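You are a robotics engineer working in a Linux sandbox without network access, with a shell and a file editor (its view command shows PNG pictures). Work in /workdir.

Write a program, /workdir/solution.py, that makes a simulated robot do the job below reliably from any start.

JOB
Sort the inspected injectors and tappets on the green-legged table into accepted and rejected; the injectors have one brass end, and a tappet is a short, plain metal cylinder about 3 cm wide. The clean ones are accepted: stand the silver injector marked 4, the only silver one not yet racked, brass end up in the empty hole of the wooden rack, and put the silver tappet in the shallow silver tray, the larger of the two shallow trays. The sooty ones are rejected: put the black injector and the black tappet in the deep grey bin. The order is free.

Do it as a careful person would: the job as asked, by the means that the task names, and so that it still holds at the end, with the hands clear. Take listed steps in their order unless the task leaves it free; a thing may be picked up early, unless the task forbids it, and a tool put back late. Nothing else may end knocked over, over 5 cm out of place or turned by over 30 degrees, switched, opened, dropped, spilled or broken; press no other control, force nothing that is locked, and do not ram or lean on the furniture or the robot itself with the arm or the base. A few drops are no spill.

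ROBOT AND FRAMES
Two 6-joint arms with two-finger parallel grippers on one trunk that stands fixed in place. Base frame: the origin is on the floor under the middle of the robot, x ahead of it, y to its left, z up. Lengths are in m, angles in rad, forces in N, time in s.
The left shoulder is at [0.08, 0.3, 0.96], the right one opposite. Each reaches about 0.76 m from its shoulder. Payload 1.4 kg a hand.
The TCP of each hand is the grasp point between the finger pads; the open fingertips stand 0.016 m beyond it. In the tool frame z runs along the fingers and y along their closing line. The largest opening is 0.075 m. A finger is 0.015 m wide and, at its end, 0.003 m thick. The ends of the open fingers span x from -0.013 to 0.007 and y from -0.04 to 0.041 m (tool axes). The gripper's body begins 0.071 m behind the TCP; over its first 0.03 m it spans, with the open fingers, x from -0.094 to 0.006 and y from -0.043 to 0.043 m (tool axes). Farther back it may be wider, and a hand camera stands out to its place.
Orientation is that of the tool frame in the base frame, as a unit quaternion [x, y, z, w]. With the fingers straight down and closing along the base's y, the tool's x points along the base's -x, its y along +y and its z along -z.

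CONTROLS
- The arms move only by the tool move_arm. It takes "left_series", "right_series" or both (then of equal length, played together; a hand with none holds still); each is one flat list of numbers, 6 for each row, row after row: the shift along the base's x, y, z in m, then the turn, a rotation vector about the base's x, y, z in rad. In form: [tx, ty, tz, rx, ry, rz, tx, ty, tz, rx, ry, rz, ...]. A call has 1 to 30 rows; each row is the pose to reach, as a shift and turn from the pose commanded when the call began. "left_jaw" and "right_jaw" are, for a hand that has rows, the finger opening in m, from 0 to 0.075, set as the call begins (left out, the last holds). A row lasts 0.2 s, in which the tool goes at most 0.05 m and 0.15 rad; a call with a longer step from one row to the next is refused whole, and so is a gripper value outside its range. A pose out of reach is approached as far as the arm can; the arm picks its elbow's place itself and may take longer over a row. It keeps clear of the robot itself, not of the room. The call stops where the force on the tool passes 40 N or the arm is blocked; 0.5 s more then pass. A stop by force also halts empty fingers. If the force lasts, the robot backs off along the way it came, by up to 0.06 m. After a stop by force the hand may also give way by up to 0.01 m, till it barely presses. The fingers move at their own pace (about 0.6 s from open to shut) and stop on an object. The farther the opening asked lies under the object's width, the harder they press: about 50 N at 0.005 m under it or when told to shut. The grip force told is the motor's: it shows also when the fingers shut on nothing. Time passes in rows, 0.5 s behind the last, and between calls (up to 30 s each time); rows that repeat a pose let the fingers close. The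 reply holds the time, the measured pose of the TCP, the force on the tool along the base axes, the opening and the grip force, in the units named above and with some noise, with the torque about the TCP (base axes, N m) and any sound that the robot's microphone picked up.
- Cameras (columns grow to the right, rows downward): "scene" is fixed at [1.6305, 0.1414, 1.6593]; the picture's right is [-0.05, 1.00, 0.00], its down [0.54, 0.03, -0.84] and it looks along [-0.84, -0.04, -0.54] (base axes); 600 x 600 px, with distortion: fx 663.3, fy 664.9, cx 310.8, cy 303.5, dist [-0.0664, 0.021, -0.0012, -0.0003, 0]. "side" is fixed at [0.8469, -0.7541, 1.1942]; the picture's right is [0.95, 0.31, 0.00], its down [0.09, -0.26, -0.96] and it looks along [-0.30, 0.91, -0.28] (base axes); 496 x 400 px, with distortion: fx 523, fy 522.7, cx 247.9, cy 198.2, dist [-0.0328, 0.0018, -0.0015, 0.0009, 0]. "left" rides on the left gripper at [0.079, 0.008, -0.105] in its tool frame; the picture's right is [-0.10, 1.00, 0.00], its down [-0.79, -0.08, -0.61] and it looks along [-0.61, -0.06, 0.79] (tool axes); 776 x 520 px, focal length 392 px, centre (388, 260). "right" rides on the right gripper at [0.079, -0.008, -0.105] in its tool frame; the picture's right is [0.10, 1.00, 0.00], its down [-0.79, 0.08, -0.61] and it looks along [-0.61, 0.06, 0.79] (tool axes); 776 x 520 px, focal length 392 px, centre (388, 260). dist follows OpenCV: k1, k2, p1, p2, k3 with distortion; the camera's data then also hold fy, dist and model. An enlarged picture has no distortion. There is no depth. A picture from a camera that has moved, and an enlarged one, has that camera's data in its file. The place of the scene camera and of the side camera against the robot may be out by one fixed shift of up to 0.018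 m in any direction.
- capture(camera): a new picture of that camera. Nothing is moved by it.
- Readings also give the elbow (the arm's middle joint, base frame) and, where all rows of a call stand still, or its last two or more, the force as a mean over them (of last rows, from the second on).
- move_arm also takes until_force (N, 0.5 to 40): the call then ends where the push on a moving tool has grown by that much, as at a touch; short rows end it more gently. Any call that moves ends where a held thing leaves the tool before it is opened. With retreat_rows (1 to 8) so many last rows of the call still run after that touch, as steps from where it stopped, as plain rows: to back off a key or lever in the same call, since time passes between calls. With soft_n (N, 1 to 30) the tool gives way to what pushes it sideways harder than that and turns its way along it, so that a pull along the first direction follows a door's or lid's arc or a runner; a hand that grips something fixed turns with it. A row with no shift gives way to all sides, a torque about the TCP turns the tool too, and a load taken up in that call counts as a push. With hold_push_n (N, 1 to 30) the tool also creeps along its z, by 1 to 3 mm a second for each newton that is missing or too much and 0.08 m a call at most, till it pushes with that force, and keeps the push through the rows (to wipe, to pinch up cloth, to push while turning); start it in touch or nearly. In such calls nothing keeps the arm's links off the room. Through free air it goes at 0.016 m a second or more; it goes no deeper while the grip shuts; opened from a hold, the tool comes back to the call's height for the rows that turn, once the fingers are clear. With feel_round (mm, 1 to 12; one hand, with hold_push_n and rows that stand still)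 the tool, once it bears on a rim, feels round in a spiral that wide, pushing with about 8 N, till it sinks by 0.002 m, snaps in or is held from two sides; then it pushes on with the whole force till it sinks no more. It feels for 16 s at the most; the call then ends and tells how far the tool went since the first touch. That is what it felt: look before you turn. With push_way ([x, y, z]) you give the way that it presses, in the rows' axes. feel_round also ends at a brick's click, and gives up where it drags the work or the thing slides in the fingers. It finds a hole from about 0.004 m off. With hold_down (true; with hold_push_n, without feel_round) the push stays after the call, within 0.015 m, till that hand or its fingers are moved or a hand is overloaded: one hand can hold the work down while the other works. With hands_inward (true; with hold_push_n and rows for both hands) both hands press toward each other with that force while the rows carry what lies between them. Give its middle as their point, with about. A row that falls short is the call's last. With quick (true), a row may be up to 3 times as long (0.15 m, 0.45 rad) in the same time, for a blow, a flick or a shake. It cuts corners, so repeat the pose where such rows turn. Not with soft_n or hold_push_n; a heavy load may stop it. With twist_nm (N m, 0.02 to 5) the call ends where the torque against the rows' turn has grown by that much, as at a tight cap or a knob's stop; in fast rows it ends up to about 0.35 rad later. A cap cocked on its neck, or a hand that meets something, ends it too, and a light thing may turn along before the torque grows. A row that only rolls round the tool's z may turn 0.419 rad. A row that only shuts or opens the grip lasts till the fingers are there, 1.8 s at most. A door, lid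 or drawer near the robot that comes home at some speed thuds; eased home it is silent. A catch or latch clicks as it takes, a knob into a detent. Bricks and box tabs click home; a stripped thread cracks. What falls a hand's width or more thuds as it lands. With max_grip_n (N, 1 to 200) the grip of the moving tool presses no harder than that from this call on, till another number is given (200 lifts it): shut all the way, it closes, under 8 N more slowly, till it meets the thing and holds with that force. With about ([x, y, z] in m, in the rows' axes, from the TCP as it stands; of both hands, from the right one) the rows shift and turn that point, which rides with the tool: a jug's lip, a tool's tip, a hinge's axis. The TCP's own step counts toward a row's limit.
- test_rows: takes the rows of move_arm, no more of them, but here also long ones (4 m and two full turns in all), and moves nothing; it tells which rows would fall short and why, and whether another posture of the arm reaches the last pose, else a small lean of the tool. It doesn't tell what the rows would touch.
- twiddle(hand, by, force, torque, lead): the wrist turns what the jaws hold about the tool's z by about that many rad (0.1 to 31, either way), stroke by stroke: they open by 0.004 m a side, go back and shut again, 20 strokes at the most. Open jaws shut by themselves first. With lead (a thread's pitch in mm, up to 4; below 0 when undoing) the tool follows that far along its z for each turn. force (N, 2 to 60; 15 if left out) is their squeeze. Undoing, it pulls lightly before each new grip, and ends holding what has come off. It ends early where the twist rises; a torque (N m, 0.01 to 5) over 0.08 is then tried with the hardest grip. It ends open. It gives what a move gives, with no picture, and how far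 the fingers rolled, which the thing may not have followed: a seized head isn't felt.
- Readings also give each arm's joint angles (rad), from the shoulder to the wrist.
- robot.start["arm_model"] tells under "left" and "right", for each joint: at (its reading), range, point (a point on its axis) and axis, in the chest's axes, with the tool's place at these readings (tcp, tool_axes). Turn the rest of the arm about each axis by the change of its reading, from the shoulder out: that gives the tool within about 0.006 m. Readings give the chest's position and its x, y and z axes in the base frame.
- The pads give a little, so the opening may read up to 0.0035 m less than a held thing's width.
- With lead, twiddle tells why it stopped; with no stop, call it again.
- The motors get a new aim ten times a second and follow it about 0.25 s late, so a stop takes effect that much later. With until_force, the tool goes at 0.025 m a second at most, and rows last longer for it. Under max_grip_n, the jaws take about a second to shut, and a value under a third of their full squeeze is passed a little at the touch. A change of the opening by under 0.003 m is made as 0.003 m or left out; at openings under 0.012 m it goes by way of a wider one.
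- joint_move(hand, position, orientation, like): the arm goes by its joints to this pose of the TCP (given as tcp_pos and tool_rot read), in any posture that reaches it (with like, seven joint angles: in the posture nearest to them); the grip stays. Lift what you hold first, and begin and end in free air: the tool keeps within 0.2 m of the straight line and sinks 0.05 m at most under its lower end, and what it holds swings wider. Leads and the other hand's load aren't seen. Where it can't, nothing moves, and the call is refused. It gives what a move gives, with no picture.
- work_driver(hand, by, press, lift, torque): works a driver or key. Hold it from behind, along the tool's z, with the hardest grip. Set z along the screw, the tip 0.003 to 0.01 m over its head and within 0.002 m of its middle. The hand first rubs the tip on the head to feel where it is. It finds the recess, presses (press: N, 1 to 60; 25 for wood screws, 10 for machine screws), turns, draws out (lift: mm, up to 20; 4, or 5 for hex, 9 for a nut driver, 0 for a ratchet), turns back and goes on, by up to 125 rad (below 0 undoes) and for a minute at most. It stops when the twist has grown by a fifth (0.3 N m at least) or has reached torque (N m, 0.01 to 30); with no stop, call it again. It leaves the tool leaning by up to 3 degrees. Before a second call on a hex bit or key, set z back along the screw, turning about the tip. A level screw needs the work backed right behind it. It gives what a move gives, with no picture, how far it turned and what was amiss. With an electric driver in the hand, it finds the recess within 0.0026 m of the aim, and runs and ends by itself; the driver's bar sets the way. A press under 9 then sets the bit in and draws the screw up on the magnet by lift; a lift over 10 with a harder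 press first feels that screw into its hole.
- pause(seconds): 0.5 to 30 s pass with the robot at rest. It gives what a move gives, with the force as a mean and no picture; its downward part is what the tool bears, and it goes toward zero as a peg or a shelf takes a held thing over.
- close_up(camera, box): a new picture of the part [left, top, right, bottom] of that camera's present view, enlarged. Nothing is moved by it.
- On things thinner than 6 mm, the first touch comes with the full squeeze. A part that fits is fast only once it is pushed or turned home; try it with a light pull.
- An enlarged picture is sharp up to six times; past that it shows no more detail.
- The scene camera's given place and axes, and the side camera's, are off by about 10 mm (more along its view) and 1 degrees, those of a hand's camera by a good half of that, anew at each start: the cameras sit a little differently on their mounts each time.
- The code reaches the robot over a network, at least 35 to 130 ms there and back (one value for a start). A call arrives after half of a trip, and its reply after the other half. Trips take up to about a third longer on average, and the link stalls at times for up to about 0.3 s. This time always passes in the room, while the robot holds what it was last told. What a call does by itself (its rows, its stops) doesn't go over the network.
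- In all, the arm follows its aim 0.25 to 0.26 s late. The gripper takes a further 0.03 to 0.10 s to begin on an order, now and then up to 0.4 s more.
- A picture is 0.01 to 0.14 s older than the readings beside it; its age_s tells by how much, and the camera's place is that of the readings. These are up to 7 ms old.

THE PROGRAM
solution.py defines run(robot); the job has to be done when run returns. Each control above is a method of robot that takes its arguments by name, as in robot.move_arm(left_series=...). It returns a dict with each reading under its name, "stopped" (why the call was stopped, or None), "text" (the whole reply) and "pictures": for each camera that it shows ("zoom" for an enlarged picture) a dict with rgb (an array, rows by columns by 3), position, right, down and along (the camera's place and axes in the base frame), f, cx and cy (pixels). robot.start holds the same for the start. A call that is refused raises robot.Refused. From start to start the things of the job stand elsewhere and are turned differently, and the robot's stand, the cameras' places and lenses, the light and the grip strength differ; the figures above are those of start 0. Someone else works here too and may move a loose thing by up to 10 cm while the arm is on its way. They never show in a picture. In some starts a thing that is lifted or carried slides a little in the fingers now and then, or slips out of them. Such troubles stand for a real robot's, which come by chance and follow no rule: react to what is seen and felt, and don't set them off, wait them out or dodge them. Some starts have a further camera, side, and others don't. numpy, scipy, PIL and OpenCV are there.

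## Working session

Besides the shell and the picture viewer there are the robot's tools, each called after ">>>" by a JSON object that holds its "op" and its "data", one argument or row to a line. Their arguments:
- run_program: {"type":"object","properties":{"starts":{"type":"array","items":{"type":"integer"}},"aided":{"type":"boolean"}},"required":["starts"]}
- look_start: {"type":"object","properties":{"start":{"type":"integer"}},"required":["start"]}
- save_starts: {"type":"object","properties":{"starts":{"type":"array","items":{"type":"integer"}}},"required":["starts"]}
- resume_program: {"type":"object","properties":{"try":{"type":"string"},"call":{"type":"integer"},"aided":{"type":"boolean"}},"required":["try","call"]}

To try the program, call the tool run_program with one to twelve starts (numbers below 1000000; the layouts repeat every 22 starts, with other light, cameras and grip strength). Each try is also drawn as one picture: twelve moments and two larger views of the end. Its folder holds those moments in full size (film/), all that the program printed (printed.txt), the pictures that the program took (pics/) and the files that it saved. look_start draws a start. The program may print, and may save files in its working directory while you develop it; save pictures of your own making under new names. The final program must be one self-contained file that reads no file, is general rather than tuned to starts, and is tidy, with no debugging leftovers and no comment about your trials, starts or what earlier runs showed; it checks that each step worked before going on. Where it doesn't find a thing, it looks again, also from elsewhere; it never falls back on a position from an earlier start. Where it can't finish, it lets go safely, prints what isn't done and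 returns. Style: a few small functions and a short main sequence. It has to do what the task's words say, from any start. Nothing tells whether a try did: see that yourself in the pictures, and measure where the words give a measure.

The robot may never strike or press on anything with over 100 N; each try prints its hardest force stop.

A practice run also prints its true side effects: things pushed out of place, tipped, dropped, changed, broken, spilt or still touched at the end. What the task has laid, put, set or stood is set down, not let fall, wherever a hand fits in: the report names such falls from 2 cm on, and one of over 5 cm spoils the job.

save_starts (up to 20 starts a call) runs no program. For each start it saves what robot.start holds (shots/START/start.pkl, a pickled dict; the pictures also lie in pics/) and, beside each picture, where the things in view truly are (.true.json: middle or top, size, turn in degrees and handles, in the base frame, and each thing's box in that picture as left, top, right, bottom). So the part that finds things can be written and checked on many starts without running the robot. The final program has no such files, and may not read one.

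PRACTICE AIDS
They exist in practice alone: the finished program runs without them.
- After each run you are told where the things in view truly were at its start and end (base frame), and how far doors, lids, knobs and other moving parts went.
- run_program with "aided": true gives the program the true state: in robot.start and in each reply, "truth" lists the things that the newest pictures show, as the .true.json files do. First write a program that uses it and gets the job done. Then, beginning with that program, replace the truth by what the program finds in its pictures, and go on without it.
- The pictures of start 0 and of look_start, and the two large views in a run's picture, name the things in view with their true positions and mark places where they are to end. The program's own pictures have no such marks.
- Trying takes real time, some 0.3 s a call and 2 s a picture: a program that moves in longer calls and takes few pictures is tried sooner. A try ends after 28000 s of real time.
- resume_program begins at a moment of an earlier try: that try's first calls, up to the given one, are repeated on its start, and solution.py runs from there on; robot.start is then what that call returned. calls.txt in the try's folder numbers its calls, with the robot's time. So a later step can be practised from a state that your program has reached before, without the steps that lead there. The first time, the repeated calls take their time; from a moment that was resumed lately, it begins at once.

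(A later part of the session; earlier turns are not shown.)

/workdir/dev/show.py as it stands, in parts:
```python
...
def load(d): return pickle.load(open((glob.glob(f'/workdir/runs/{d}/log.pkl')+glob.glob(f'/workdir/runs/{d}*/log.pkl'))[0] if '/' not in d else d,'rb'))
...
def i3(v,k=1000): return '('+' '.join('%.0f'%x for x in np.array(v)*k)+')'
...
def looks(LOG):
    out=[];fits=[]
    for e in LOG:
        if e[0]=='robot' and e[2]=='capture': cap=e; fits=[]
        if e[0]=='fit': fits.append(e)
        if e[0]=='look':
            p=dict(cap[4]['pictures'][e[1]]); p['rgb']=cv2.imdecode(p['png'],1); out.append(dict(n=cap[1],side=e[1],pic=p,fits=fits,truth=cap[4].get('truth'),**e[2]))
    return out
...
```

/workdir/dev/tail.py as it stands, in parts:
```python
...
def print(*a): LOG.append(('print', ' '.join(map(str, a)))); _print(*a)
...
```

```bash
cd /workdir/dev; python show.py 013_start107 s 0 200 | cut -c1-170; python - <<'E'
from show import *
L=looks(load('013_start107')); p=None
for l in L:
    if 'bin' in l['poses']:
        b=l['poses']['bin'][:3,3]-l['poses']['rack'][:3,3]
        if p is None or np.linalg.norm(b-p)>.003: print(l['n'],i3(b))
        p=b
E
```

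```text
3 r (452 -158 1105) d(0 0 0) 0.0  
3    plan_place r SI 5.6 (723 -35 925) 15,71,0
3    plan_pick r SI 6.4 (628 -74 919) 21,71,0
5 == pick ['right', 'silver injector']
6   jaw 0.062 -> 0.0619 0.2 
8 r (535 -107 964) d(-4 3 -6) 3.9 ra69/608 bi61/423 tr68/394 SI64/182 ST76/86 
8 PRINT the rack is not where it was
8    plan_place r SI 5.8 (725 -54 925) 6,71,0
8    plan_pick r SI 6.8 (628 -86 919) 20,71,0
8 == pick ['right', 'silver injector']
9   jaw 0.062 -> 0.0619 0.1 
11 r (538 -121 970) d(-1 -1 -1) 0.2 ra62/536 bi57/458 tr67/374 SI59/160 ST76/68 
13 r (577 -107 935) d(-1 1 0) 0.3 ra61/563 bi56/313 tr67/344 SI70/221 
15 r (610 -94 927) d(0 0 -0) 0.1 ra65/610 bi58/341 tr66/298 SI66/268 
17 r (629 -87 919) d(0 0 -0) 0.1 ra66/633 bi15/411 tr69/273 SI64/312 MISS bi
18   jaw 0.0 -> 0.0297 54.8 
21 r (628 -87 948) d(-1 0 -1) 0.2 ra59/720 bi37/219 tr68/265 hold(0.7 -0.2 -0.5) a-108.0 m55,61,58/287 
21 == put ['right']
21    plan_place r SI 8.3 (724 -55 926) 3,72,0
21    plan_place r SI 7.7 (724 -55 925) 0,75,0
25 r (725 -53 1002) d(-0 2 -2) 0.4 ra53/283 hold(0.7 -0.2 -0.6) a-108.0 m54,55,53/291 
27 r (724 -54 984) d(-1 3 -1) 0.9 ra53/458 bi30/281 hold(0.7 -0.2 -0.6) a-108.0 m55,56,56/291 
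30 r (727 -55 960) d(1 -1 2) 0.1 ra59/799 bi25/320 hold(0.7 -0.2 -0.6) a-108.0 m60,61,58/272 
36 r (727 -56 957) d(1 -1 -0) 0.1 ra59/848 bi20/278 hold(0.7 -0.2 -0.6) a-108.0 m59,61,57/270 MISS bi
42   jaw 0.04 -> 0.0395 0.0 
48 r (681 -91 986) d(1 1 2) 0.8 ra55/764 bi17/374 tr61/339 SI59/133 MISS bi
51 r (460 -162 1115) d(-1 -1 4) 0.7 ra62/449 bi8/513 tr69/393 SI52/60 BI19/18 ST71/120 BT26/22 
51    plan_place r BI 12.6 (770 -261 898) 1,64,0
51    plan_pick r BI 13.6 (562 -240 868) 12,46,0
51    plan_place r BT 14.6 (769 -238 899) 14,64,5
51    plan_pick r BT 17.0 (617 -339 867) 0,47,0
51    plan_place l ST 0.9 (717 260 872) 0,50,0
51    plan_pick l ST 1.0 (638 270 868) -1,47,0
51 == pick ['left', 'silver tappet']
52   jaw 0.054 -> 0.0539 0.0 
54 l (551 275 958) d(-12 3 4) 2.5 ra68/581 bi48/38 tr76/560 SI65/90 ST63/167 
56 l (615 264 903) d(2 2 -1) 0.3 ra68/501 tr72/686 ST65/214 
56 PRINT the tray is not where it was
56    plan_place r BI 24.3 (775 -215 893) 0,64,0
56    plan_pick r BI 25.3 (568 -248 868) 13,47,2
56    plan_place r BT 24.5 (777 -293 890) 5,63,2
56    plan_pick r BT 26.5 (620 -348 867) -1,47,0
56    plan_place l ST 2.9 (727 288 880) -6,54,0
56    plan_pick l ST 3.4 (655 259 868) -2,47,0
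57 == pick ['left', 'silver tappet']
58   jaw 0.054 -> 0.0539 0.0 
61 l (584 263 957) d(0 0 -0) 0.2 ra67/587 bi27/25 tr76/627 SI71/49 ST60/199 
63 l (611 259 905) d(-2 -3 0) 0.1 ra70/549 tr78/669 ST61/211 
65 l (638 258 882) d(0 -0 -1) 0.1 ra67/337 tr74/729 ST63/240 
67 l (654 259 868) d(0 0 -0) 0.1 ra67/167 tr78/710 ST67/267 
68   jaw 0.0 -> 0.0297 54.5 
70 l (654 260 894) d(-0 0 -1) 0.1 ra63/334 tr75/818 hold(4.6 0.0 3.0) a-132.7 m74,61,71/257 
70 == put ['left']
70    plan_place l ST 4.1 (724 207 882) -8,55,0
70    plan_place l ST 3.2 (727 289 881) -1,55,-1
73 l (725 209 959) d(0 2 1) 0.4 ra55/354 tr81/401 hold(4.5 0.0 2.9) a-132.7 m62,59,66/255 
75 l (725 207 924) d(-0 1 0) 0.1 ra60/449 tr65/1017 hold(4.5 0.0 2.9) a-132.6 m62,65,71/256 
77   jaw 0.04 -> 0.0399 0.1 
81 l (685 223 952) d(-1 2 2) 0.6 ra52/207 bi30/11 tr73/802 ST60/228 
81    plan_place r BI 25.5 (778 -233 891) 4,64,0
81    plan_pick r BI 26.5 (568 -248 868) 13,47,2
81    plan_place r BT 23.9 (770 -266 893) 5,61,1
81    plan_pick r BT 25.5 (620 -348 867) -1,47,0
84 == pick ['right', 'black tappet']
85   jaw 0.054 -> 0.0536 0.0 
87 r (549 -348 957) d(2 -1 2) 0.5 ra75/216 bi64/618 SI61/95 BI66/176 BT85/134 
89 r (583 -352 905) d(1 -3 -1) 0.1 ra73/102 bi65/627 SI74/76 BI50/218 BT86/150 
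91 r (605 -347 881) d(-0 0 -0) 0.0 ra79/79 bi55/410 SI62/28 BI63/163 BT80/169 
93 r (623 -347 868) d(-0 0 -0) 0.0 ra66/28 bi56/344 BI63/78 BT78/191 
94   jaw 0.0 -> 0.0294 55.0 
96 r (623 -347 894) d(-0 -0 -1) 0.3 ra62/26 bi58/460 BI66/81 hold(6.9 0.0 2.6) a-132.6 m65,65,64/176 
96 == put ['right']
96    plan_place r BT 23.2 (776 -293 891) 2,62,0
96    plan_place r BT 24.1 (778 -276 889) 6,62,2
99 r (776 -291 968) d(-1 2 -2) 0.4 bi68/755 hold(6.9 0.0 2.6) a-132.6 m44,49,55/175 
105 r (776 -293 925) d(0 -0 -0) 0.2 bi90/168 hold(6.9 0.0 2.6) a-132.6 m0,0,0/0 
107   jaw 0.04 -> 0.0395 0.1 
111 r (746 -305 972) d(1 4 0) 0.2 bi58/867 BT24/147 
111    plan_place r BI 24.8 (779 -211 894) 6,64,2
111    plan_pick r BI 25.8 (569 -246 868) 9,47,-1
111 == pick ['right', 'black injector']
112   jaw 0.048 -> 0.0486 0.1 
117 r (495 -261 959) d(-1 -2 3) 0.6 ra64/490 bi57/496 tr71/223 SI54/50 BI53/144 ST71/63 
119 r (530 -253 904) d(0 -2 -1) 0.2 ra65/526 bi67/466 tr66/175 SI27/11 BI67/143 ST45/45 
121 r (558 -249 884) d(0 -1 0) 0.1 ra67/472 bi59/296 tr60/132 BI74/153 ST55/22 
123 r (572 -246 868) d(0 -0 0) 0.1 ra67/402 bi58/281 tr62/117 BI66/139 ST50/10 
124   jaw 0.0 -> 0.0301 54.7 
126 r (565 -246 886) d(-0 0 -2) 0.3 ra70/527 bi59/294 tr68/132 SI27/44 ST53/26 hold(3.9 -0.0 2.1) a142.0 m67,71,67/141 
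126 == put ['right']
126    plan_place r BI 14.7 (776 -233 898) 1,64,0
126    plan_place r BI 16.6 (775 -239 896) 0,62,0
130 r (778 -230 970) d(0 4 -4) 0.5 bi74/680 hold(3.8 0.0 2.5) a142.9 m55,52,67/141 
133 r (776 -231 939) d(-0 -0 0) 0.2 bi80/174 hold(3.8 0.0 2.5) a142.9 m73,70,75/92 
135   jaw 0.04 -> 0.0399 0.1 
140 r (757 -255 972) d(0 1 2) 0.4 ra12/19 bi67/806 BI7/193 BT65/78 
143 PRINT silver injector: in the rack
143 PRINT black injector: in the bin
143 PRINT black tappet: in the bin
143 PRINT silver tappet: in the tray
3 (45 -202 -0)
8 (30 -205 -0)
51 (50 -257 -0)
54 (45 -259 -0)
```

View /workdir/runs/013_start107/film.png

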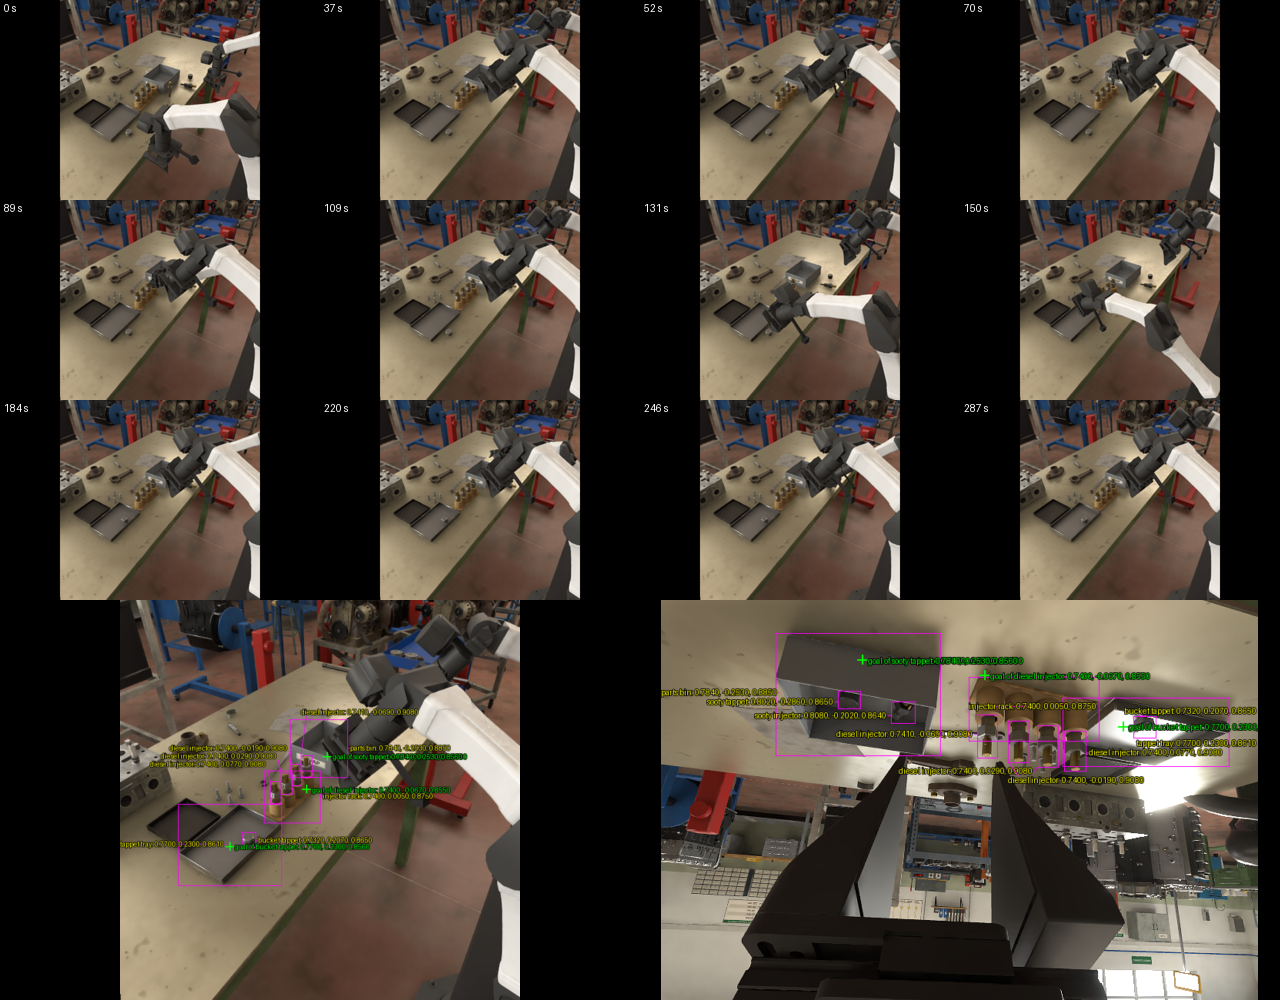

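>>> {"op": "run_program", "data": {
  "starts": [112,113,114,115,116,117,118,119,120,121,129,130]
}}

```text
start 112: the program ran to its end; ended at 323 s after 151 calls; force stops 0; side effects: none; picture: runs/014_start112/film.png
truly, at the start (base frame, m): diesel injector middle [0.59, -0.035, 0.902], turned -163.0 degrees; injector rack fourth hole top [0.69, -0.017, 0.855], turned -90.0 degrees; bucket tappet middle [0.583, 0.128, 0.862], turned -11.0 degrees; tappet tray middle [0.66, 0.367, 0.861], turned -151.0 degrees; sooty injector middle [0.544, -0.268, 0.864], turned 8.0 degrees; parts bin middle [0.715, -0.15, 0.885], turned -180.0 degrees; sooty tappet middle [0.597, -0.339, 0.862], turned 86.0 degrees; diesel injector middle [0.69, 0.127, 0.908], turned 180.0 degrees; diesel injector middle [0.69, 0.079, 0.908], turned -180.0 degrees; injector rack middle [0.69, 0.055, 0.875], turned -90.0 degrees; diesel injector middle [0.69, 0.031, 0.908], turned -180.0 degrees
truly, at the end (base frame, m): diesel injector middle [0.689, -0.016, 0.908], turned 180.0 degrees; injector rack fourth hole top [0.69, -0.017, 0.855], turned -90.0 degrees; bucket tappet middle [0.653, 0.36, 0.865], turned 33.0 degrees; tappet tray middle [0.66, 0.367, 0.861], turned -151.0 degrees; sooty injector middle [0.69, -0.17, 0.867], turned 3.0 degrees; parts bin middle [0.712, -0.15, 0.885], turned 180.0 degrees; sooty tappet middle [0.718, -0.109, 0.865], turned 100.0 degrees; diesel injector middle [0.69, 0.127, 0.908], turned 180.0 degrees; diesel injector middle [0.69, 0.079, 0.908], turned 180.0 degrees; diesel injector middle [0.69, 0.031, 0.908], turned 180.0 degrees; injector rack middle [0.69, 0.055, 0.875], turned -90.0 degrees; m-ten bolt middle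 [0.83, 0.17, 0.868], turned -90.0 degrees; m-ten bolt middle [0.83, 0.125, 0.868], turned -90.0 degrees
the black tappet slipped out of the fingers
the black tappet has slid in the fingers
silver injector: in the rack
black injector: in the bin
black tappet: in the bin
silver tappet: in the tray

start 113: the program ran to its end; ended at 1038 s after 284 calls; force stops 0; side effects: injector on the floor; picture: runs/014_start113/film.png
truly, at the start (base frame, m): diesel injector middle [0.529, -0.038, 0.902], turned -41.0 degrees; injector rack fourth hole top [0.69, -0.017, 0.855], turned -90.0 degrees; bucket tappet middle [0.573, 0.27, 0.862], turned -140.0 degrees; tappet tray middle [0.72, 0.28, 0.861], turned -90.0 degrees; sooty injector middle [0.531, -0.142, 0.864], turned -126.0 degrees; parts bin middle [0.689, -0.19, 0.885], turned 172.0 degrees; sooty tappet middle [0.522, -0.342, 0.862], turned -114.0 degrees; diesel injector middle [0.69, 0.127, 0.908], turned 180.0 degrees; diesel injector middle [0.69, 0.079, 0.908], turned -180.0 degrees; injector rack middle [0.69, 0.055, 0.875], turned -90.0 degrees; diesel injector middle [0.69, 0.031, 0.908], turned -180.0 degrees
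truly, at the end (base frame, m): diesel injector middle [0.414, 0.034, 0.013], turned 63.0 degrees; injector rack fourth hole top [0.69, -0.017, 0.855], turned -90.0 degrees; bucket tappet middle [0.699, 0.286, 0.865], turned -138.0 degrees; tappet tray middle [0.72, 0.28, 0.861], turned -90.0 degrees; sooty injector middle [0.685, -0.18, 0.866], turned -178.0 degrees; parts bin middle [0.689, -0.19, 0.885], turned 172.0 degrees; sooty tappet middle [0.695, -0.234, 0.865], turned -114.0 degrees; diesel injector middle [0.69, 0.127, 0.908], turned 180.0 degrees; diesel injector middle [0.69, 0.079, 0.908], turned -180.0 degrees; diesel injector middle [0.69, 0.031, 0.908], turned -180.0 degrees; injector rack middle [0.69, 0.055, 0.875], turned -90.0 degrees; m-ten bolt middle [0.83, 0.17, 0.868], turned -90.0 degrees; m-ten bolt middle [0.83, 0.125, 0.868], turned -90.0 degrees
the silver injector slipped out of the fingers
the silver injector slipped out of the fingers
the black injector slipped out of the fingers
the black tappet has slid in the fingers
NOT DONE: silver injector into the rack (not found)
black injector: in the bin
black tappet: in the bin
silver tappet: in the tray

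start 114: the program ran to its end; ended at 448 s after 213 calls; force stops 0; side effects: none; picture: runs/014_start114/film.png
truly, at the start (base frame, m): diesel injector middle [0.594, -0.093, 0.902], turned -2.0 degrees; injector rack fourth hole top [0.69, -0.017, 0.855], turned -90.0 degrees; bucket tappet middle [0.647, 0.204, 0.862], turned -99.0 degrees; tappet tray middle [0.672, 0.324, 0.861], turned 8.0 degrees; sooty injector middle [0.521, -0.113, 0.864], turned 78.0 degrees; parts bin middle [0.715, -0.15, 0.885], turned -180.0 degrees; sooty tappet middle [0.596, -0.337, 0.862], turned -5.0 degrees; diesel injector middle [0.69, 0.127, 0.908], turned 180.0 degrees; diesel injector middle [0.69, 0.079, 0.908], turned -180.0 degrees; injector rack middle [0.69, 0.055, 0.875], turned -90.0 degrees; diesel injector middle [0.69, 0.031, 0.908], turned -180.0 degrees
truly, at the end (base frame, m): diesel injector middle [0.662, -0.012, 0.908], turned -8.0 degrees; injector rack fourth hole top [0.664, -0.012, 0.855], turned -99.0 degrees; bucket tappet middle [0.665, 0.323, 0.865], turned -57.0 degrees; tappet tray middle [0.672, 0.324, 0.861], turned 8.0 degrees; sooty injector middle [0.694, -0.156, 0.866], turned 8.0 degrees; parts bin middle [0.715, -0.15, 0.885], turned 180.0 degrees; sooty tappet middle [0.724, -0.092, 0.865], turned -5.0 degrees; diesel injector middle [0.686, 0.131, 0.908], turned 171.0 degrees; diesel injector middle [0.679, 0.083, 0.908], turned 171.0 degrees; diesel injector middle [0.671, 0.036, 0.908], turned 171.0 degrees; injector rack middle [0.675, 0.06, 0.875], turned -99.0 degrees; m-ten bolt middle [0.83, 0.17, 0.868], turned -90.0 degrees; m-ten bolt middle [0.83, 0.125, 0.868], turned -90.0 degrees
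the silver injector slipped out of the fingers
the black injector is not where it was
the right arm does not get to its place
the rack is not where it was
silver injector: in the rack
black injector: in the bin
black tappet: in the bin
silver tappet: in the tray

start 115: the program ran to its end; ended at 269 s after 125 calls; force stops 0; side effects: none; picture: runs/014_start115/film.png
truly, at the start (base frame, m): diesel injector middle [0.562, -0.137, 0.902], turned 62.0 degrees; injector rack fourth hole top [0.69, -0.067, 0.855], turned -90.0 degrees; bucket tappet middle [0.58, 0.115, 0.862], turned 15.0 degrees; tappet tray middle [0.681, 0.332, 0.861], turned -65.0 degrees; sooty injector middle [0.524, -0.211, 0.864], turned 174.0 degrees; parts bin middle [0.715, -0.2, 0.885], turned -180.0 degrees; sooty tappet middle [0.627, -0.394, 0.862], turned -108.0 degrees; diesel injector middle [0.69, 0.077, 0.908], turned 180.0 degrees; diesel injector middle [0.69, 0.029, 0.908], turned -180.0 degrees; diesel injector middle [0.69, -0.019, 0.908], turned -180.0 degrees; injector rack middle [0.69, 0.005, 0.875], turned -90.0 degrees
truly, at the end (base frame, m): diesel injector middle [0.688, -0.067, 0.908], turned 63.0 degrees; injector rack fourth hole top [0.69, -0.067, 0.855], turned -90.0 degrees; bucket tappet middle [0.68, 0.344, 0.865], turned 48.0 degrees; tappet tray middle [0.681, 0.332, 0.861], turned -66.0 degrees; sooty injector middle [0.721, -0.193, 0.864], turned 175.0 degrees; parts bin middle [0.715, -0.2, 0.885], turned -180.0 degrees; sooty tappet middle [0.737, -0.246, 0.865], turned -106.0 degrees; diesel injector middle [0.69, 0.077, 0.908], turned 180.0 degrees; diesel injector middle [0.69, -0.019, 0.908], turned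 180.0 degrees; diesel injector middle [0.69, 0.029, 0.908], turned 180.0 degrees; injector rack middle [0.69, 0.005, 0.875], turned -90.0 degrees
the black tappet has slid in the fingers
silver injector: in the rack
black injector: in the bin
black tappet: in the bin
silver tappet: in the tray

start 116: the program ran to its end; ended at 254 s after 125 calls; force stops 0; side effects: none; picture: runs/014_start116/film.png
truly, at the start (base frame, m): diesel injector middle [0.599, 0.009, 0.902], turned 46.0 degrees; injector rack fourth hole top [0.69, 0.033, 0.855], turned -90.0 degrees; bucket tappet middle [0.626, 0.221, 0.862], turned 90.0 degrees; tappet tray middle [0.706, 0.451, 0.861], turned 84.0 degrees; sooty injector middle [0.576, -0.233, 0.864], turned -5.0 degrees; parts bin middle [0.715, -0.1, 0.885], turned -180.0 degrees; sooty tappet middle [0.661, -0.277, 0.862], turned 90.0 degrees; diesel injector middle [0.69, 0.177, 0.908], turned 180.0 degrees; diesel injector middle [0.69, 0.129, 0.908], turned -180.0 degrees; injector rack middle [0.69, 0.105, 0.875], turned -90.0 degrees; diesel injector middle [0.69, 0.081, 0.908], turned -180.0 degrees; m-ten bolt middle [0.83, 0.22, 0.868], turned -90.0 degrees; m-ten bolt middle [0.83, 0.175, 0.868], turned -90.0 degrees
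truly, at the end (base frame, m): diesel injector middle [0.69, 0.033, 0.908], turned 65.0 degrees; injector rack fourth hole top [0.69, 0.033, 0.855], turned -90.0 degrees; bucket tappet middle [0.695, 0.457, 0.865], turned 102.0 degrees; tappet tray middle [0.706, 0.451, 0.861], turned 84.0 degrees; sooty injector middle [0.705, -0.098, 0.866], turned -2.0 degrees; parts bin middle [0.715, -0.1, 0.885], turned 180.0 degrees; sooty tappet middle [0.728, -0.15, 0.865], turned 86.0 degrees; diesel injector middle [0.69, 0.177, 0.908], turned 180.0 degrees; diesel injector middle [0.69, 0.129, 0.908], turned -180.0 degrees; diesel injector middle [0.69, 0.081, 0.908], turned -180.0 degrees; injector rack middle [0.69, 0.105, 0.875], turned -90.0 degrees; m-ten bolt middle [0.83, 0.175, 0.868], turned -90.0 degrees; m-ten bolt middle [0.83, 0.22, 0.868], turned -90.0 degrees
the black tappet has slid in the fingers
silver injector: in the rack
black injector: in the bin
black tappet: in the bin
silver tappet: in the tray

start 117: the program ran to its end; ended at 303 s after 137 calls; force stops 0; side effects: none; picture: runs/014_start117/film.png
truly, at the start (base frame, m): diesel injector middle [0.504, -0.067, 0.902], turned 67.0 degrees; injector rack fourth hole top [0.69, -0.017, 0.855], turned -90.0 degrees; bucket tappet middle [0.508, 0.268, 0.862], turned 15.0 degrees; tappet tray middle [0.693, 0.324, 0.861], turned -97.0 degrees; sooty injector middle [0.518, -0.17, 0.864], turned -52.0 degrees; parts bin middle [0.715, -0.15, 0.885], turned -180.0 degrees; sooty tappet middle [0.576, -0.263, 0.862], turned -158.0 degrees; diesel injector middle [0.69, 0.127, 0.908], turned 180.0 degrees; diesel injector middle [0.69, 0.079, 0.908], turned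 -180.0 degrees; injector rack middle [0.69, 0.055, 0.875], turned -90.0 degrees; diesel injector middle [0.69, 0.031, 0.908], turned -180.0 degrees
truly, at the end (base frame, m): diesel injector middle [0.69, -0.017, 0.908], turned 45.0 degrees; injector rack fourth hole top [0.69, -0.017, 0.855], turned -90.0 degrees; bucket tappet middle [0.695, 0.331, 0.865], turned 22.0 degrees; tappet tray middle [0.693, 0.324, 0.861], turned -97.0 degrees; sooty injector middle [0.695, -0.185, 0.867], turned -2.0 degrees; parts bin middle [0.715, -0.15, 0.885], turned -180.0 degrees; sooty tappet middle [0.728, -0.133, 0.865], turned -131.0 degrees; diesel injector middle [0.69, 0.127, 0.908], turned 180.0 degrees; diesel injector middle [0.69, 0.079, 0.908], turned -180.0 degrees; diesel injector middle [0.69, 0.031, 0.908], turned -180.0 degrees; injector rack middle [0.69, 0.055, 0.875], turned -90.0 degrees; m-ten bolt middle [0.83, 0.17, 0.868], turned -90.0 degrees; m-ten bolt middle [0.83, 0.125, 0.868], turned -90.0 degrees
the black tappet has slid in the fingers
silver injector: in the rack
black injector: in the bin
black tappet: in the bin
silver tappet: in the tray

start 118: the program ran to its end; ended at 261 s after 126 calls; force stops 0; side effects: none; picture: runs/014_start118/film.png
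truly, at the start (base frame, m): diesel injector middle [0.575, -0.03, 0.902], turned 12.0 degrees; injector rack fourth hole top [0.69, -0.017, 0.855], turned -90.0 degrees; bucket tappet middle [0.555, 0.28, 0.862], turned -32.0 degrees; tappet tray middle [0.72, 0.28, 0.861], turned -90.0 degrees; sooty injector middle [0.517, -0.101, 0.864], turned 91.0 degrees; parts bin middle [0.715, -0.15, 0.885], turned -180.0 degrees; sooty tappet middle [0.494, -0.358, 0.862], turned 1.0 degrees; diesel injector middle [0.69, 0.127, 0.908], turned 180.0 degrees; diesel injector middle [0.69, 0.079, 0.908], turned -180.0 degrees; injector rack middle [0.69, 0.055, 0.875], turned -90.0 degrees; diesel injector middle [0.69, 0.031, 0.908], turned -180.0 degrees
truly, at the end (base frame, m): diesel injector middle [0.688, -0.019, 0.908], turned 10.0 degrees; injector rack fourth hole top [0.689, -0.017, 0.855], turned -90.0 degrees; bucket tappet middle [0.72, 0.28, 0.865], turned -20.0 degrees; tappet tray middle [0.72, 0.28, 0.861], turned -90.0 degrees; sooty injector middle [0.708, -0.133, 0.866], turned -5.0 degrees; parts bin middle [0.715, -0.15, 0.885], turned 180.0 degrees; sooty tappet middle [0.74, -0.195, 0.865], turned -4.0 degrees; diesel injector middle [0.69, 0.127, 0.908], turned 180.0 degrees; diesel injector middle [0.69, 0.079, 0.908], turned 180.0 degrees; diesel injector middle [0.689, 0.031, 0.908], turned 180.0 degrees; injector rack middle [0.689, 0.055, 0.875], turned -90.0 degrees; m-ten bolt middle [0.83, 0.17, 0.868], turned -90.0 degrees; m-ten bolt middle [0.83, 0.125, 0.868], turned -90.0 degrees
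silver injector: in the rack
black injector: in the bin
black tappet: in the bin
silver tappet: in the tray

start 119: the program ran to its end; ended at 289 s after 138 calls; force stops 0; side effects: none; picture: runs/014_start119/film.png
truly, at the start (base frame, m): diesel injector middle [0.598, -0.022, 0.902], turned 136.0 degrees; injector rack fourth hole top [0.69, -0.017, 0.855], turned -90.0 degrees; bucket tappet middle [0.559, 0.256, 0.862], turned -120.0 degrees; tappet tray middle [0.72, 0.28, 0.861], turned -90.0 degrees; sooty injector middle [0.528, -0.142, 0.864], turned -37.0 degrees; parts bin middle [0.715, -0.15, 0.885], turned -180.0 degrees; sooty tappet middle [0.507, -0.338, 0.862], turned -71.0 degrees; diesel injector middle [0.69, 0.127, 0.908], turned 180.0 degrees; diesel injector middle [0.69, 0.079, 0.908], turned -180.0 degrees; injector rack middle [0.69, 0.055, 0.875], turned -90.0 degrees; diesel injector middle [0.69, 0.031, 0.908], turned -180.0 degrees
truly, at the end (base frame, m): diesel injector middle [0.688, -0.018, 0.909], turned 129.0 degrees; injector rack fourth hole top [0.69, -0.017, 0.855], turned -90.0 degrees; bucket tappet middle [0.701, 0.295, 0.865], turned -123.0 degrees; tappet tray middle [0.72, 0.28, 0.861], turned -90.0 degrees; sooty injector middle [0.728, -0.164, 0.865], turned -5.0 degrees; parts bin middle [0.715, -0.15, 0.885], turned -180.0 degrees; sooty tappet middle [0.725, -0.1, 0.865], turned -44.0 degrees; diesel injector middle [0.69, 0.127, 0.908], turned 180.0 degrees; diesel injector middle [0.69, 0.079, 0.908], turned 180.0 degrees; diesel injector middle [0.69, 0.031, 0.908], turned 180.0 degrees; injector rack middle [0.69, 0.055, 0.875], turned -90.0 degrees; m-ten bolt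 middle [0.83, 0.17, 0.868], turned -90.0 degrees; m-ten bolt middle [0.83, 0.125, 0.868], turned -90.0 degrees
silver injector: in the rack
black injector: in the bin
black tappet: in the bin
silver tappet: in the tray

start 120: the program ran to its end; ended at 269 s after 132 calls; force stops 0; side effects: none; picture: runs/014_start120/film.png
truly, at the start (base frame, m): diesel injector middle [0.582, -0.068, 0.902], turned 55.0 degrees; injector rack fourth hole top [0.69, -0.017, 0.855], turned -90.0 degrees; bucket tappet middle [0.59, 0.296, 0.862], turned -138.0 degrees; tappet tray middle [0.72, 0.28, 0.861], turned -90.0 degrees; sooty injector middle [0.529, -0.162, 0.864], turned -20.0 degrees; parts bin middle [0.715, -0.15, 0.885], turned -180.0 degrees; sooty tappet middle [0.605, -0.366, 0.862], turned 16.0 degrees; diesel injector middle [0.69, 0.127, 0.908], turned 180.0 degrees; diesel injector middle [0.69, 0.079, 0.908], turned -180.0 degrees; injector rack middle [0.69, 0.055, 0.875], turned -90.0 degrees; diesel injector middle [0.69, 0.031, 0.908], turned -180.0 degrees
truly, at the end (base frame, m): diesel injector middle [0.688, -0.018, 0.909], turned 46.0 degrees; injector rack fourth hole top [0.69, -0.017, 0.855], turned -90.0 degrees; bucket tappet middle [0.702, 0.308, 0.865], turned -144.0 degrees; tappet tray middle [0.72, 0.28, 0.861], turned -90.0 degrees; sooty injector middle [0.708, -0.159, 0.866], turned -17.0 degrees; parts bin middle [0.715, -0.15, 0.885], turned -180.0 degrees; sooty tappet middle [0.721, -0.106, 0.865], turned -7.0 degrees; diesel injector middle [0.69, 0.127, 0.908], turned 180.0 degrees; diesel injector middle [0.69, 0.079, 0.908], turned 180.0 degrees; diesel injector middle [0.69,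 0.031, 0.908], turned 180.0 degrees; injector rack middle [0.69, 0.055, 0.875], turned -90.0 degrees; m-ten bolt middle [0.83, 0.17, 0.868], turned -90.0 degrees; m-ten bolt middle [0.83, 0.125, 0.868], turned -90.0 degrees
silver injector: in the rack
black injector: in the bin
black tappet: in the bin
silver tappet: in the tray

start 121: the program ran to its end; ended at 291 s after 142 calls; force stops 0; side effects: none; picture: runs/014_start121/film.png
truly, at the start (base frame, m): diesel injector middle [0.507, 0.027, 0.902], turned 1.0 degrees; injector rack fourth hole top [0.69, 0.033, 0.855], turned -90.0 degrees; bucket tappet middle [0.586, 0.184, 0.862], turned -110.0 degrees; tappet tray middle [0.7, 0.381, 0.861], turned 78.0 degrees; sooty injector middle [0.572, -0.08, 0.864], turned -87.0 degrees; parts bin middle [0.715, -0.1, 0.885], turned -180.0 degrees; sooty tappet middle [0.519, -0.328, 0.862], turned -102.0 degrees; diesel injector middle [0.69, 0.177, 0.908], turned 180.0 degrees; diesel injector middle [0.69, 0.129, 0.908], turned -180.0 degrees; injector rack middle [0.69, 0.105, 0.875], turned -90.0 degrees; diesel injector middle [0.69, 0.081, 0.908], turned -180.0 degrees; m-ten bolt middle [0.83, 0.22, 0.868], turned -90.0 degrees
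truly, at the end (base frame, m): diesel injector middle [0.69, 0.034, 0.908], turned 23.0 degrees; injector rack fourth hole top [0.69, 0.033, 0.855], turned -90.0 degrees; bucket tappet middle [0.692, 0.376, 0.865], turned -88.0 degrees; tappet tray middle [0.7, 0.381, 0.861], turned 79.0 degrees; sooty injector middle [0.725, -0.134, 0.867], turned -176.0 degrees; parts bin middle [0.715, -0.1, 0.885], turned -180.0 degrees; sooty tappet middle [0.714, -0.072, 0.865], turned -75.0 degrees; diesel injector middle [0.69, 0.177, 0.908], turned 180.0 degrees; diesel injector middle [0.69, 0.129, 0.908], turned 180.0 degrees; diesel injector middle [0.69, 0.081, 0.908], turned 180.0 degrees; injector rack middle [0.69, 0.105, 0.875], turned -90.0 degrees; m-ten bolt middle [0.83, 0.175, 0.868], turned -90.0 degrees; m-ten bolt middle [0.83, 0.22, 0.868], turned -90.0 degrees
the black tappet has slid in the fingers
silver injector: in the rack
black injector: in the bin
black tappet: in the bin
silver tappet: in the tray

start 129: the program ran to its end; ended at 297 s after 155 calls; force stops 0; side effects: none; picture: runs/014_start129/film.png
truly, at the start (base frame, m): diesel injector middle [0.642, -0.096, 0.902], turned 47.0 degrees; injector rack fourth hole top [0.74, -0.067, 0.855], turned -90.0 degrees; bucket tappet middle [0.659, 0.257, 0.862], turned 147.0 degrees; tappet tray middle [0.77, 0.23, 0.861], turned -90.0 degrees; sooty injector middle [0.592, -0.245, 0.864], turned -169.0 degrees; parts bin middle [0.765, -0.2, 0.885], turned -180.0 degrees; sooty tappet middle [0.627, -0.348, 0.862], turned 155.0 degrees; diesel injector middle [0.74, 0.077, 0.908], turned 180.0 degrees; diesel injector middle [0.74, 0.029, 0.908], turned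 -180.0 degrees; diesel injector middle [0.74, -0.019, 0.908], turned -180.0 degrees
truly, at the end (base frame, m): diesel injector middle [0.741, -0.068, 0.908], turned 36.0 degrees; injector rack fourth hole top [0.74, -0.067, 0.855], turned -90.0 degrees; bucket tappet middle [0.73, 0.27, 0.865], turned 143.0 degrees; tappet tray middle [0.77, 0.23, 0.861], turned -90.0 degrees; sooty injector middle [0.786, -0.215, 0.867], turned -170.0 degrees; parts bin middle [0.765, -0.2, 0.885], turned -180.0 degrees; sooty tappet middle [0.809, -0.176, 0.869], turned -84.0 degrees; diesel injector middle [0.74, 0.077, 0.908], turned -180.0 degrees; diesel injector middle [0.74, 0.029, 0.908], turned -180.0 degrees; diesel injector middle [0.74, -0.019, 0.908], turned -180.0 degrees; injector rack middle [0.74, 0.005, 0.875], turned -90.0 degrees
the black tappet has slid in the fingers
silver injector: in the rack
black injector: in the bin
black tappet: in the bin
silver tappet: in the tray

start 130: the program ran to its end; ended at 324 s after 157 calls; force stops 0; side effects: none; picture: runs/014_start130/film.png
truly, at the start (base frame, m): diesel injector middle [0.51, -0.106, 0.902], turned -46.0 degrees; injector rack fourth hole top [0.69, -0.017, 0.855], turned -90.0 degrees; bucket tappet middle [0.626, 0.127, 0.862], turned 83.0 degrees; tappet tray middle [0.695, 0.34, 0.861], turned -84.0 degrees; sooty injector middle [0.58, -0.176, 0.864], turned -106.0 degrees; parts bin middle [0.715, -0.15, 0.885], turned -180.0 degrees; sooty tappet middle [0.566, -0.336, 0.862], turned 62.0 degrees; diesel injector middle [0.69, 0.127, 0.908], turned 180.0 degrees; diesel injector middle [0.69, 0.079, 0.908], turned -180.0 degrees; injector rack middle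 [0.69, 0.055, 0.875], turned -90.0 degrees; diesel injector middle [0.69, 0.031, 0.908], turned -180.0 degrees
truly, at the end (base frame, m): diesel injector middle [0.688, -0.017, 0.908], turned -60.0 degrees; injector rack fourth hole top [0.69, -0.017, 0.855], turned -90.0 degrees; bucket tappet middle [0.696, 0.346, 0.865], turned 99.0 degrees; tappet tray middle [0.695, 0.34, 0.861], turned -85.0 degrees; sooty injector middle [0.734, -0.148, 0.867], turned -178.0 degrees; parts bin middle [0.715, -0.15, 0.885], turned 180.0 degrees; sooty tappet middle [0.7, -0.195, 0.865], turned -135.0 degrees; diesel injector middle [0.69, 0.127, 0.908], turned 180.0 degrees; diesel injector middle [0.69, 0.079, 0.908], turned 180.0 degrees; diesel injector middle [0.69, 0.031, 0.908], turned 180.0 degrees; injector rack middle [0.69, 0.055, 0.875], turned -90.0 degrees; m-ten bolt middle [0.83, 0.17, 0.868], turned -90.0 degrees; m-ten bolt middle [0.83, 0.125, 0.868], turned -90.0 degrees
the black tappet slipped out of the fingers
silver injector: in the rack
black injector: in the bin
black tappet: in the bin
silver tappet: in the tray
```

```bash
cd /workdir/dev; cp -r ../src ../src_v4; python show.py 014_start113 s 0 95 | grep -v "plan_place" | cut -c1-150
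```

```text
3 r (464 -159 1116) d(0 0 0) 0.0  MISS BT,BI,ST
6 l (465 159 1113) d(5 -2 4) 4.7 ra63/552 bi63/537 tr63/551 SI50/112 MISS BT,BI,ST
7 r (462 -162 1115) d(0 -0 0) 0.0 ra61/497 bi68/500 tr68/335 SI63/107 MISS BT,BI,ST
9 l (459 161 1110) d(-1 0 0) 0.3 ra63/534 bi62/540 tr59/551 SI57/134 MISS BT,BI,ST
11 r (399 -211 1092) d(1 -0 0) 0.5 ra57/423 bi66/460 tr74/273 SI64/106 MISS ST
13 l (399 210 1091) d(0 0 1) 0.2 ra64/403 bi66/434 tr81/394 SI59/117 BI58/54 
13    plan_pick r SI 5.6 (536 -41 919) 32,72,0
13    plan_pick l SI 11.0 (536 -41 919) -21,74,0
14 == pick ['right', 'silver injector']
15   jaw 0.062 -> 0.0621 0.0 
17 r (452 -93 966) d(-3 -2 -1) 0.5 ra53/408 bi62/404 tr54/278 SI58/172 ST60/102 
19 r (495 -68 933) d(3 -0 -1) 0.5 ra57/428 bi62/225 tr36/294 SI64/223 BI57/102 ST63/112 
21 r (523 -51 927) d(-1 0 0) 0.2 ra59/454 bi60/242 tr45/329 SI53/273 BI77/66 ST65/131 
23 r (538 -39 920) d(0 -0 0) 0.1 ra59/467 bi57/233 tr50/338 SI61/322 BI67/74 ST65/146 
24   jaw 0.0 -> 0.0264 53.3 
25 PRINT the silver injector slipped out of the fingers
26   jaw 0.04 -> 0.0397 0.2 
30 r (461 -158 1112) d(1 3 3) 0.7 ra59/487 bi67/537 tr69/353 ST55/47 
30    plan_pick r SI 3.4 (530 -42 919) 33,72,0
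30    plan_pick l SI 11.0 (530 -42 919) -32,74,0
30 == pick ['right', 'silver injector']
31   jaw 0.062 -> 0.0616 0.1 
33 r (449 -101 966) d(-1 -4 -2) 0.7 ra52/406 bi58/407 tr58/273 SI58/170 ST56/97 
35 r (484 -71 936) d(-0 2 -0) 0.2 ra59/396 bi59/220 tr36/290 SI63/222 BI62/94 ST66/110 
37 r (511 -54 925) d(1 0 -1) 0.1 ra60/432 bi59/212 tr44/321 SI57/273 BI72/81 ST60/126 
39 r (531 -42 920) d(0 0 0) 0.1 ra61/443 bi60/225 tr51/333 SI63/329 BI78/79 ST63/139 
40   jaw 0.0 -> 0.0262 53.0 
42 r (529 -44 942) d(-0 0 -1) 0.2 ra61/499 bi67/173 tr44/333 ST61/130 hold(2.5 -0.0 -2.0) a-107.4 m8,13,18/295 
42 == put ['right']
43   jaw None -> 0.0 40.8 stopped in row 1 (right hand): the held thing left the tool; the commanded pose is now the measured one
43   !! heard thud, thud, thud, thud
43 PRINT the silver injector slipped out of the fingers
44   jaw 0.04 -> 0.04 0.1 
48 r (460 -158 1112) d(-0 2 2) 1.0 ra59/484 bi68/533 tr70/357 ST53/62 MISS SI
49 l (460 161 1110) d(-0 0 -0) 0.2 ra61/536 bi64/557 tr61/551 BI49/72 MISS SI
50 r (460 -158 1112) d(-0 0 0) 0.0 ra59/484 bi65/533 tr68/359 BI87/6 ST56/64 MISS SI
51 l (460 161 1110) d(-0 -0 0) 0.0 ra60/536 bi65/555 tr61/551 BI45/74 MISS SI
53 r (398 -210 1089) d(1 -0 -0) 0.3 ra58/450 bi64/415 tr74/261 BI55/97 BT82/88 MISS SI
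55 l (397 212 1092) d(0 -0 0) 0.3 ra64/404 bi68/457 tr80/393 BI60/55 ST72/115 MISS SI
56 r (398 -210 1089) d(-0 0 -0) 0.0 ra59/448 bi63/415 tr71/261 BI54/96 BT84/88 MISS SI
57 l (397 212 1092) d(-0 -0 0) 0.0 ra64/402 bi67/459 tr79/393 BI58/54 ST69/115 MISS SI
59 r (463 -360 1090) d(1 -0 -0) 0.3 ra71/149 bi68/710 BI61/67 BT86/30 MISS SI
61 l (459 360 1091) d(0 0 1) 0.5 ra54/517 bi42/14 tr73/488 ST63/157 MISS SI
62 r (463 -360 1090) d(0 0 -0) 0.0 ra69/149 bi68/710 BI66/67 BT91/30 MISS SI
63 l (459 360 1091) d(-0 0 0) 0.0 ra58/519 bi40/14 tr73/487 ST64/156 MISS SI
65 r (380 -111 1062) d(-2 -1 -0) 0.1 ra62/245 bi56/436 tr71/320 BI55/110 ST66/97 BT78/120 MISS SI
67 l (378 112 1059) d(-1 0 -2) 0.6 ra62/460 bi58/401 tr75/389 BI48/108 ST76/140 BT79/72 MISS SI
68 r (380 -111 1062) d(-0 -0 0) 0.0 ra60/243 bi57/437 tr70/324 BI53/107 ST69/96 BT82/116 MISS SI
69 l (378 112 1058) d(0 -0 -0) 0.0 ra63/458 bi58/403 tr72/391 BI47/105 ST72/140 BT83/72 MISS SI
71 r (460 -159 1109) d(-1 1 0) 0.3 ra59/483 bi68/550 tr72/351 BI94/10 ST58/45 MISS SI
73 l (462 157 1111) d(-1 -2 1) 0.5 ra61/541 bi62/568 tr60/531 BI49/95 MISS SI
74 r (460 -159 1109) d(0 0 0) 0.0 ra59/487 bi67/549 tr72/351 BI86/11 ST50/47 MISS SI
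75 l (462 157 1111) d(0 -0 0) 0.0 ra61/540 bi63/571 tr61/531 BI45/95 MISS SI
75    plan_pick r BI 1.5 (527 -158 868) 53,45,0
75 == pick ['right', 'black injector']
76   jaw 0.048 -> 0.048 0.1 
78 r (485 -219 959) d(1 -2 -1) 0.5 ra53/321 bi52/799 tr60/124 BI59/132 ST68/63 MISS SI
80 r (505 -189 907) d(1 -2 -0) 0.2 ra56/361 bi57/653 tr48/83 BI60/144 ST60/67 MISS SI
82 r (518 -172 883) d(0 -0 -0) 0.1 ra60/329 bi60/348 tr49/75 BI58/144 ST54/67 MISS SI
84 r (527 -159 868) d(-1 -0 0) 0.1 ra57/249 bi56/326 tr47/75 BI47/147 ST42/61 MISS SI
85   jaw 0.0 -> 0.0302 52.9 
87 r (523 -160 889) d(0 -0 -1) 0.2 ra48/218 bi56/486 tr58/67 ST50/73 hold(2.0 -0.1 2.7) a139.2 m56,69,70/134 MISS SI
87 == put ['right']
88   jaw None -> 0.0 37.3 stopped in row 5 (right hand): the held thing left the tool; the commanded pose is now the measured one
88 PRINT the black injector slipped out of the fingers
89   jaw 0.04 -> 0.04 0.0 
93 r (461 -157 1111) d(-1 2 2) 0.5 ra59/487 bi68/538 tr72/357 ST50/56 MISS SI,BI
94 l (462 157 1111) d(0 -0 0) 0.0 ra60/538 bi62/571 tr61/530 MISS SI,BI
95 r (461 -157 1112) d(0 0 0) 0.0 ra61/486 bi69/538 tr70/357 ST54/57 MISS SI,BI
```

```bash
cd /workdir/dev; python show.py 014_start114 q 0 200 | cut -c1-150 | head -40
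```

```text
11 == pick ['right', 'silver injector']
12   jaw 0.062 -> 0.0621 0.0 
21   jaw 0.0 -> 0.0265 53.7 
24 == put ['right']
25   jaw None -> 0.0 40.6 stopped in row 5 (right hand): the held thing left the tool; the commanded pose is now the measured one
25 PRINT the silver injector slipped out of the fingers
26   jaw 0.04 -> 0.04 0.0 
30 == pick ['right', 'black injector']
31   jaw 0.048 -> 0.0481 0.1 
33 PRINT the black injector is not where it was
33 == pick ['right', 'black injector']
34   jaw 0.048 -> 0.0481 0.0 
44   jaw 0.0 -> 0.03 54.1 
47 == put ['right']
60   jaw 0.04 -> 0.0397 0.0 
60   !! right hand out of reach, approached as far as the arm can row 1 (row 1: the arm is stretched; short by 0.0 m and 0.07 rad)
61   !! right hand out of reach, approached as far as the arm can row 1 (row 1: the arm is stretched; short by 0.011 m and 0.0 rad)
69 == pick ['left', 'silver tappet']
70   jaw 0.054 -> 0.054 0.1 
84   jaw 0.0 -> 0.0292 54.0 
86 == put ['left']
93   jaw 0.04 -> 0.0402 0.2 
99 == pick ['right', 'silver injector']
100   jaw 0.048 -> 0.0475 0.1 
119   jaw 0.0 -> 0.0294 54.0 
122 == put ['right']
151 PRINT the right arm does not get to its place
151 == put ['right']
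157 PRINT the rack is not where it was
157 == put ['right']
179   jaw 0.04 -> 0.0405 0.1 
184 == pick ['right', 'black tappet']
185   jaw 0.054 -> 0.0543 0.0 
196   jaw 0.0 -> 0.0294 54.4 
198 == put ['right']
```

```bash
cd /workdir/dev; python show.py 014_start113 p 2 776 23 39 42 48; python - <<'E'
from show import *
for e in load('014_start113'):
    if e[0]=='robot' and e[1] in (24,25,40,41,42,43,87,88): 
        r=e[4]; print(e[1],e[2],len(e[3].get('right_series',[]))//6,r.get('time'),r.get('right_tcp_pos'),r.get('right_gripper_width'),r.get('right_finger_force'),r.get('right_force'),r.get('stopped'),[ (k,r[k]) for k in r if 'hear' in k])
E
```

```text
24 move_arm 5 87.1 [0.534, -0.0341, 0.9158] 0.0264 53.3 [-3.8, -1.5, 0.5] None []
25 move_arm 4 88.5 [0.5325, -0.0349, 0.9466] 0.0115 52.8 [0.0, -0.8, 0.0] None []
40 move_arm 5 119.8 [0.5279, -0.0372, 0.9163] 0.0262 53.0 [-3.6, -2.0, 0.4] None []
41 move_arm 4 121.1 [0.5248, -0.0389, 0.9386] 0.0173 0.2 [1.7, 0.5, -2.8] None []
42 capture 0 None None None None None None []
43 move_arm 4 123.0 [0.5247, -0.0396, 0.9413] 0.0 40.8 [0.3, 0.6, 0.1] stopped in row 1 (right hand): the held thing left the tool; the commanded pose is now the measured one [('heard', 'thud, thud, thud, thud')]
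87 capture 0 None None None None None None []
88 move_arm 8 301.4 [0.522, -0.1541, 0.9386] 0.0 37.3 [0.8, -0.2, -0.2] stopped in row 5 (right hand): the held thing left the tool; the commanded pose is now the measured one []
```

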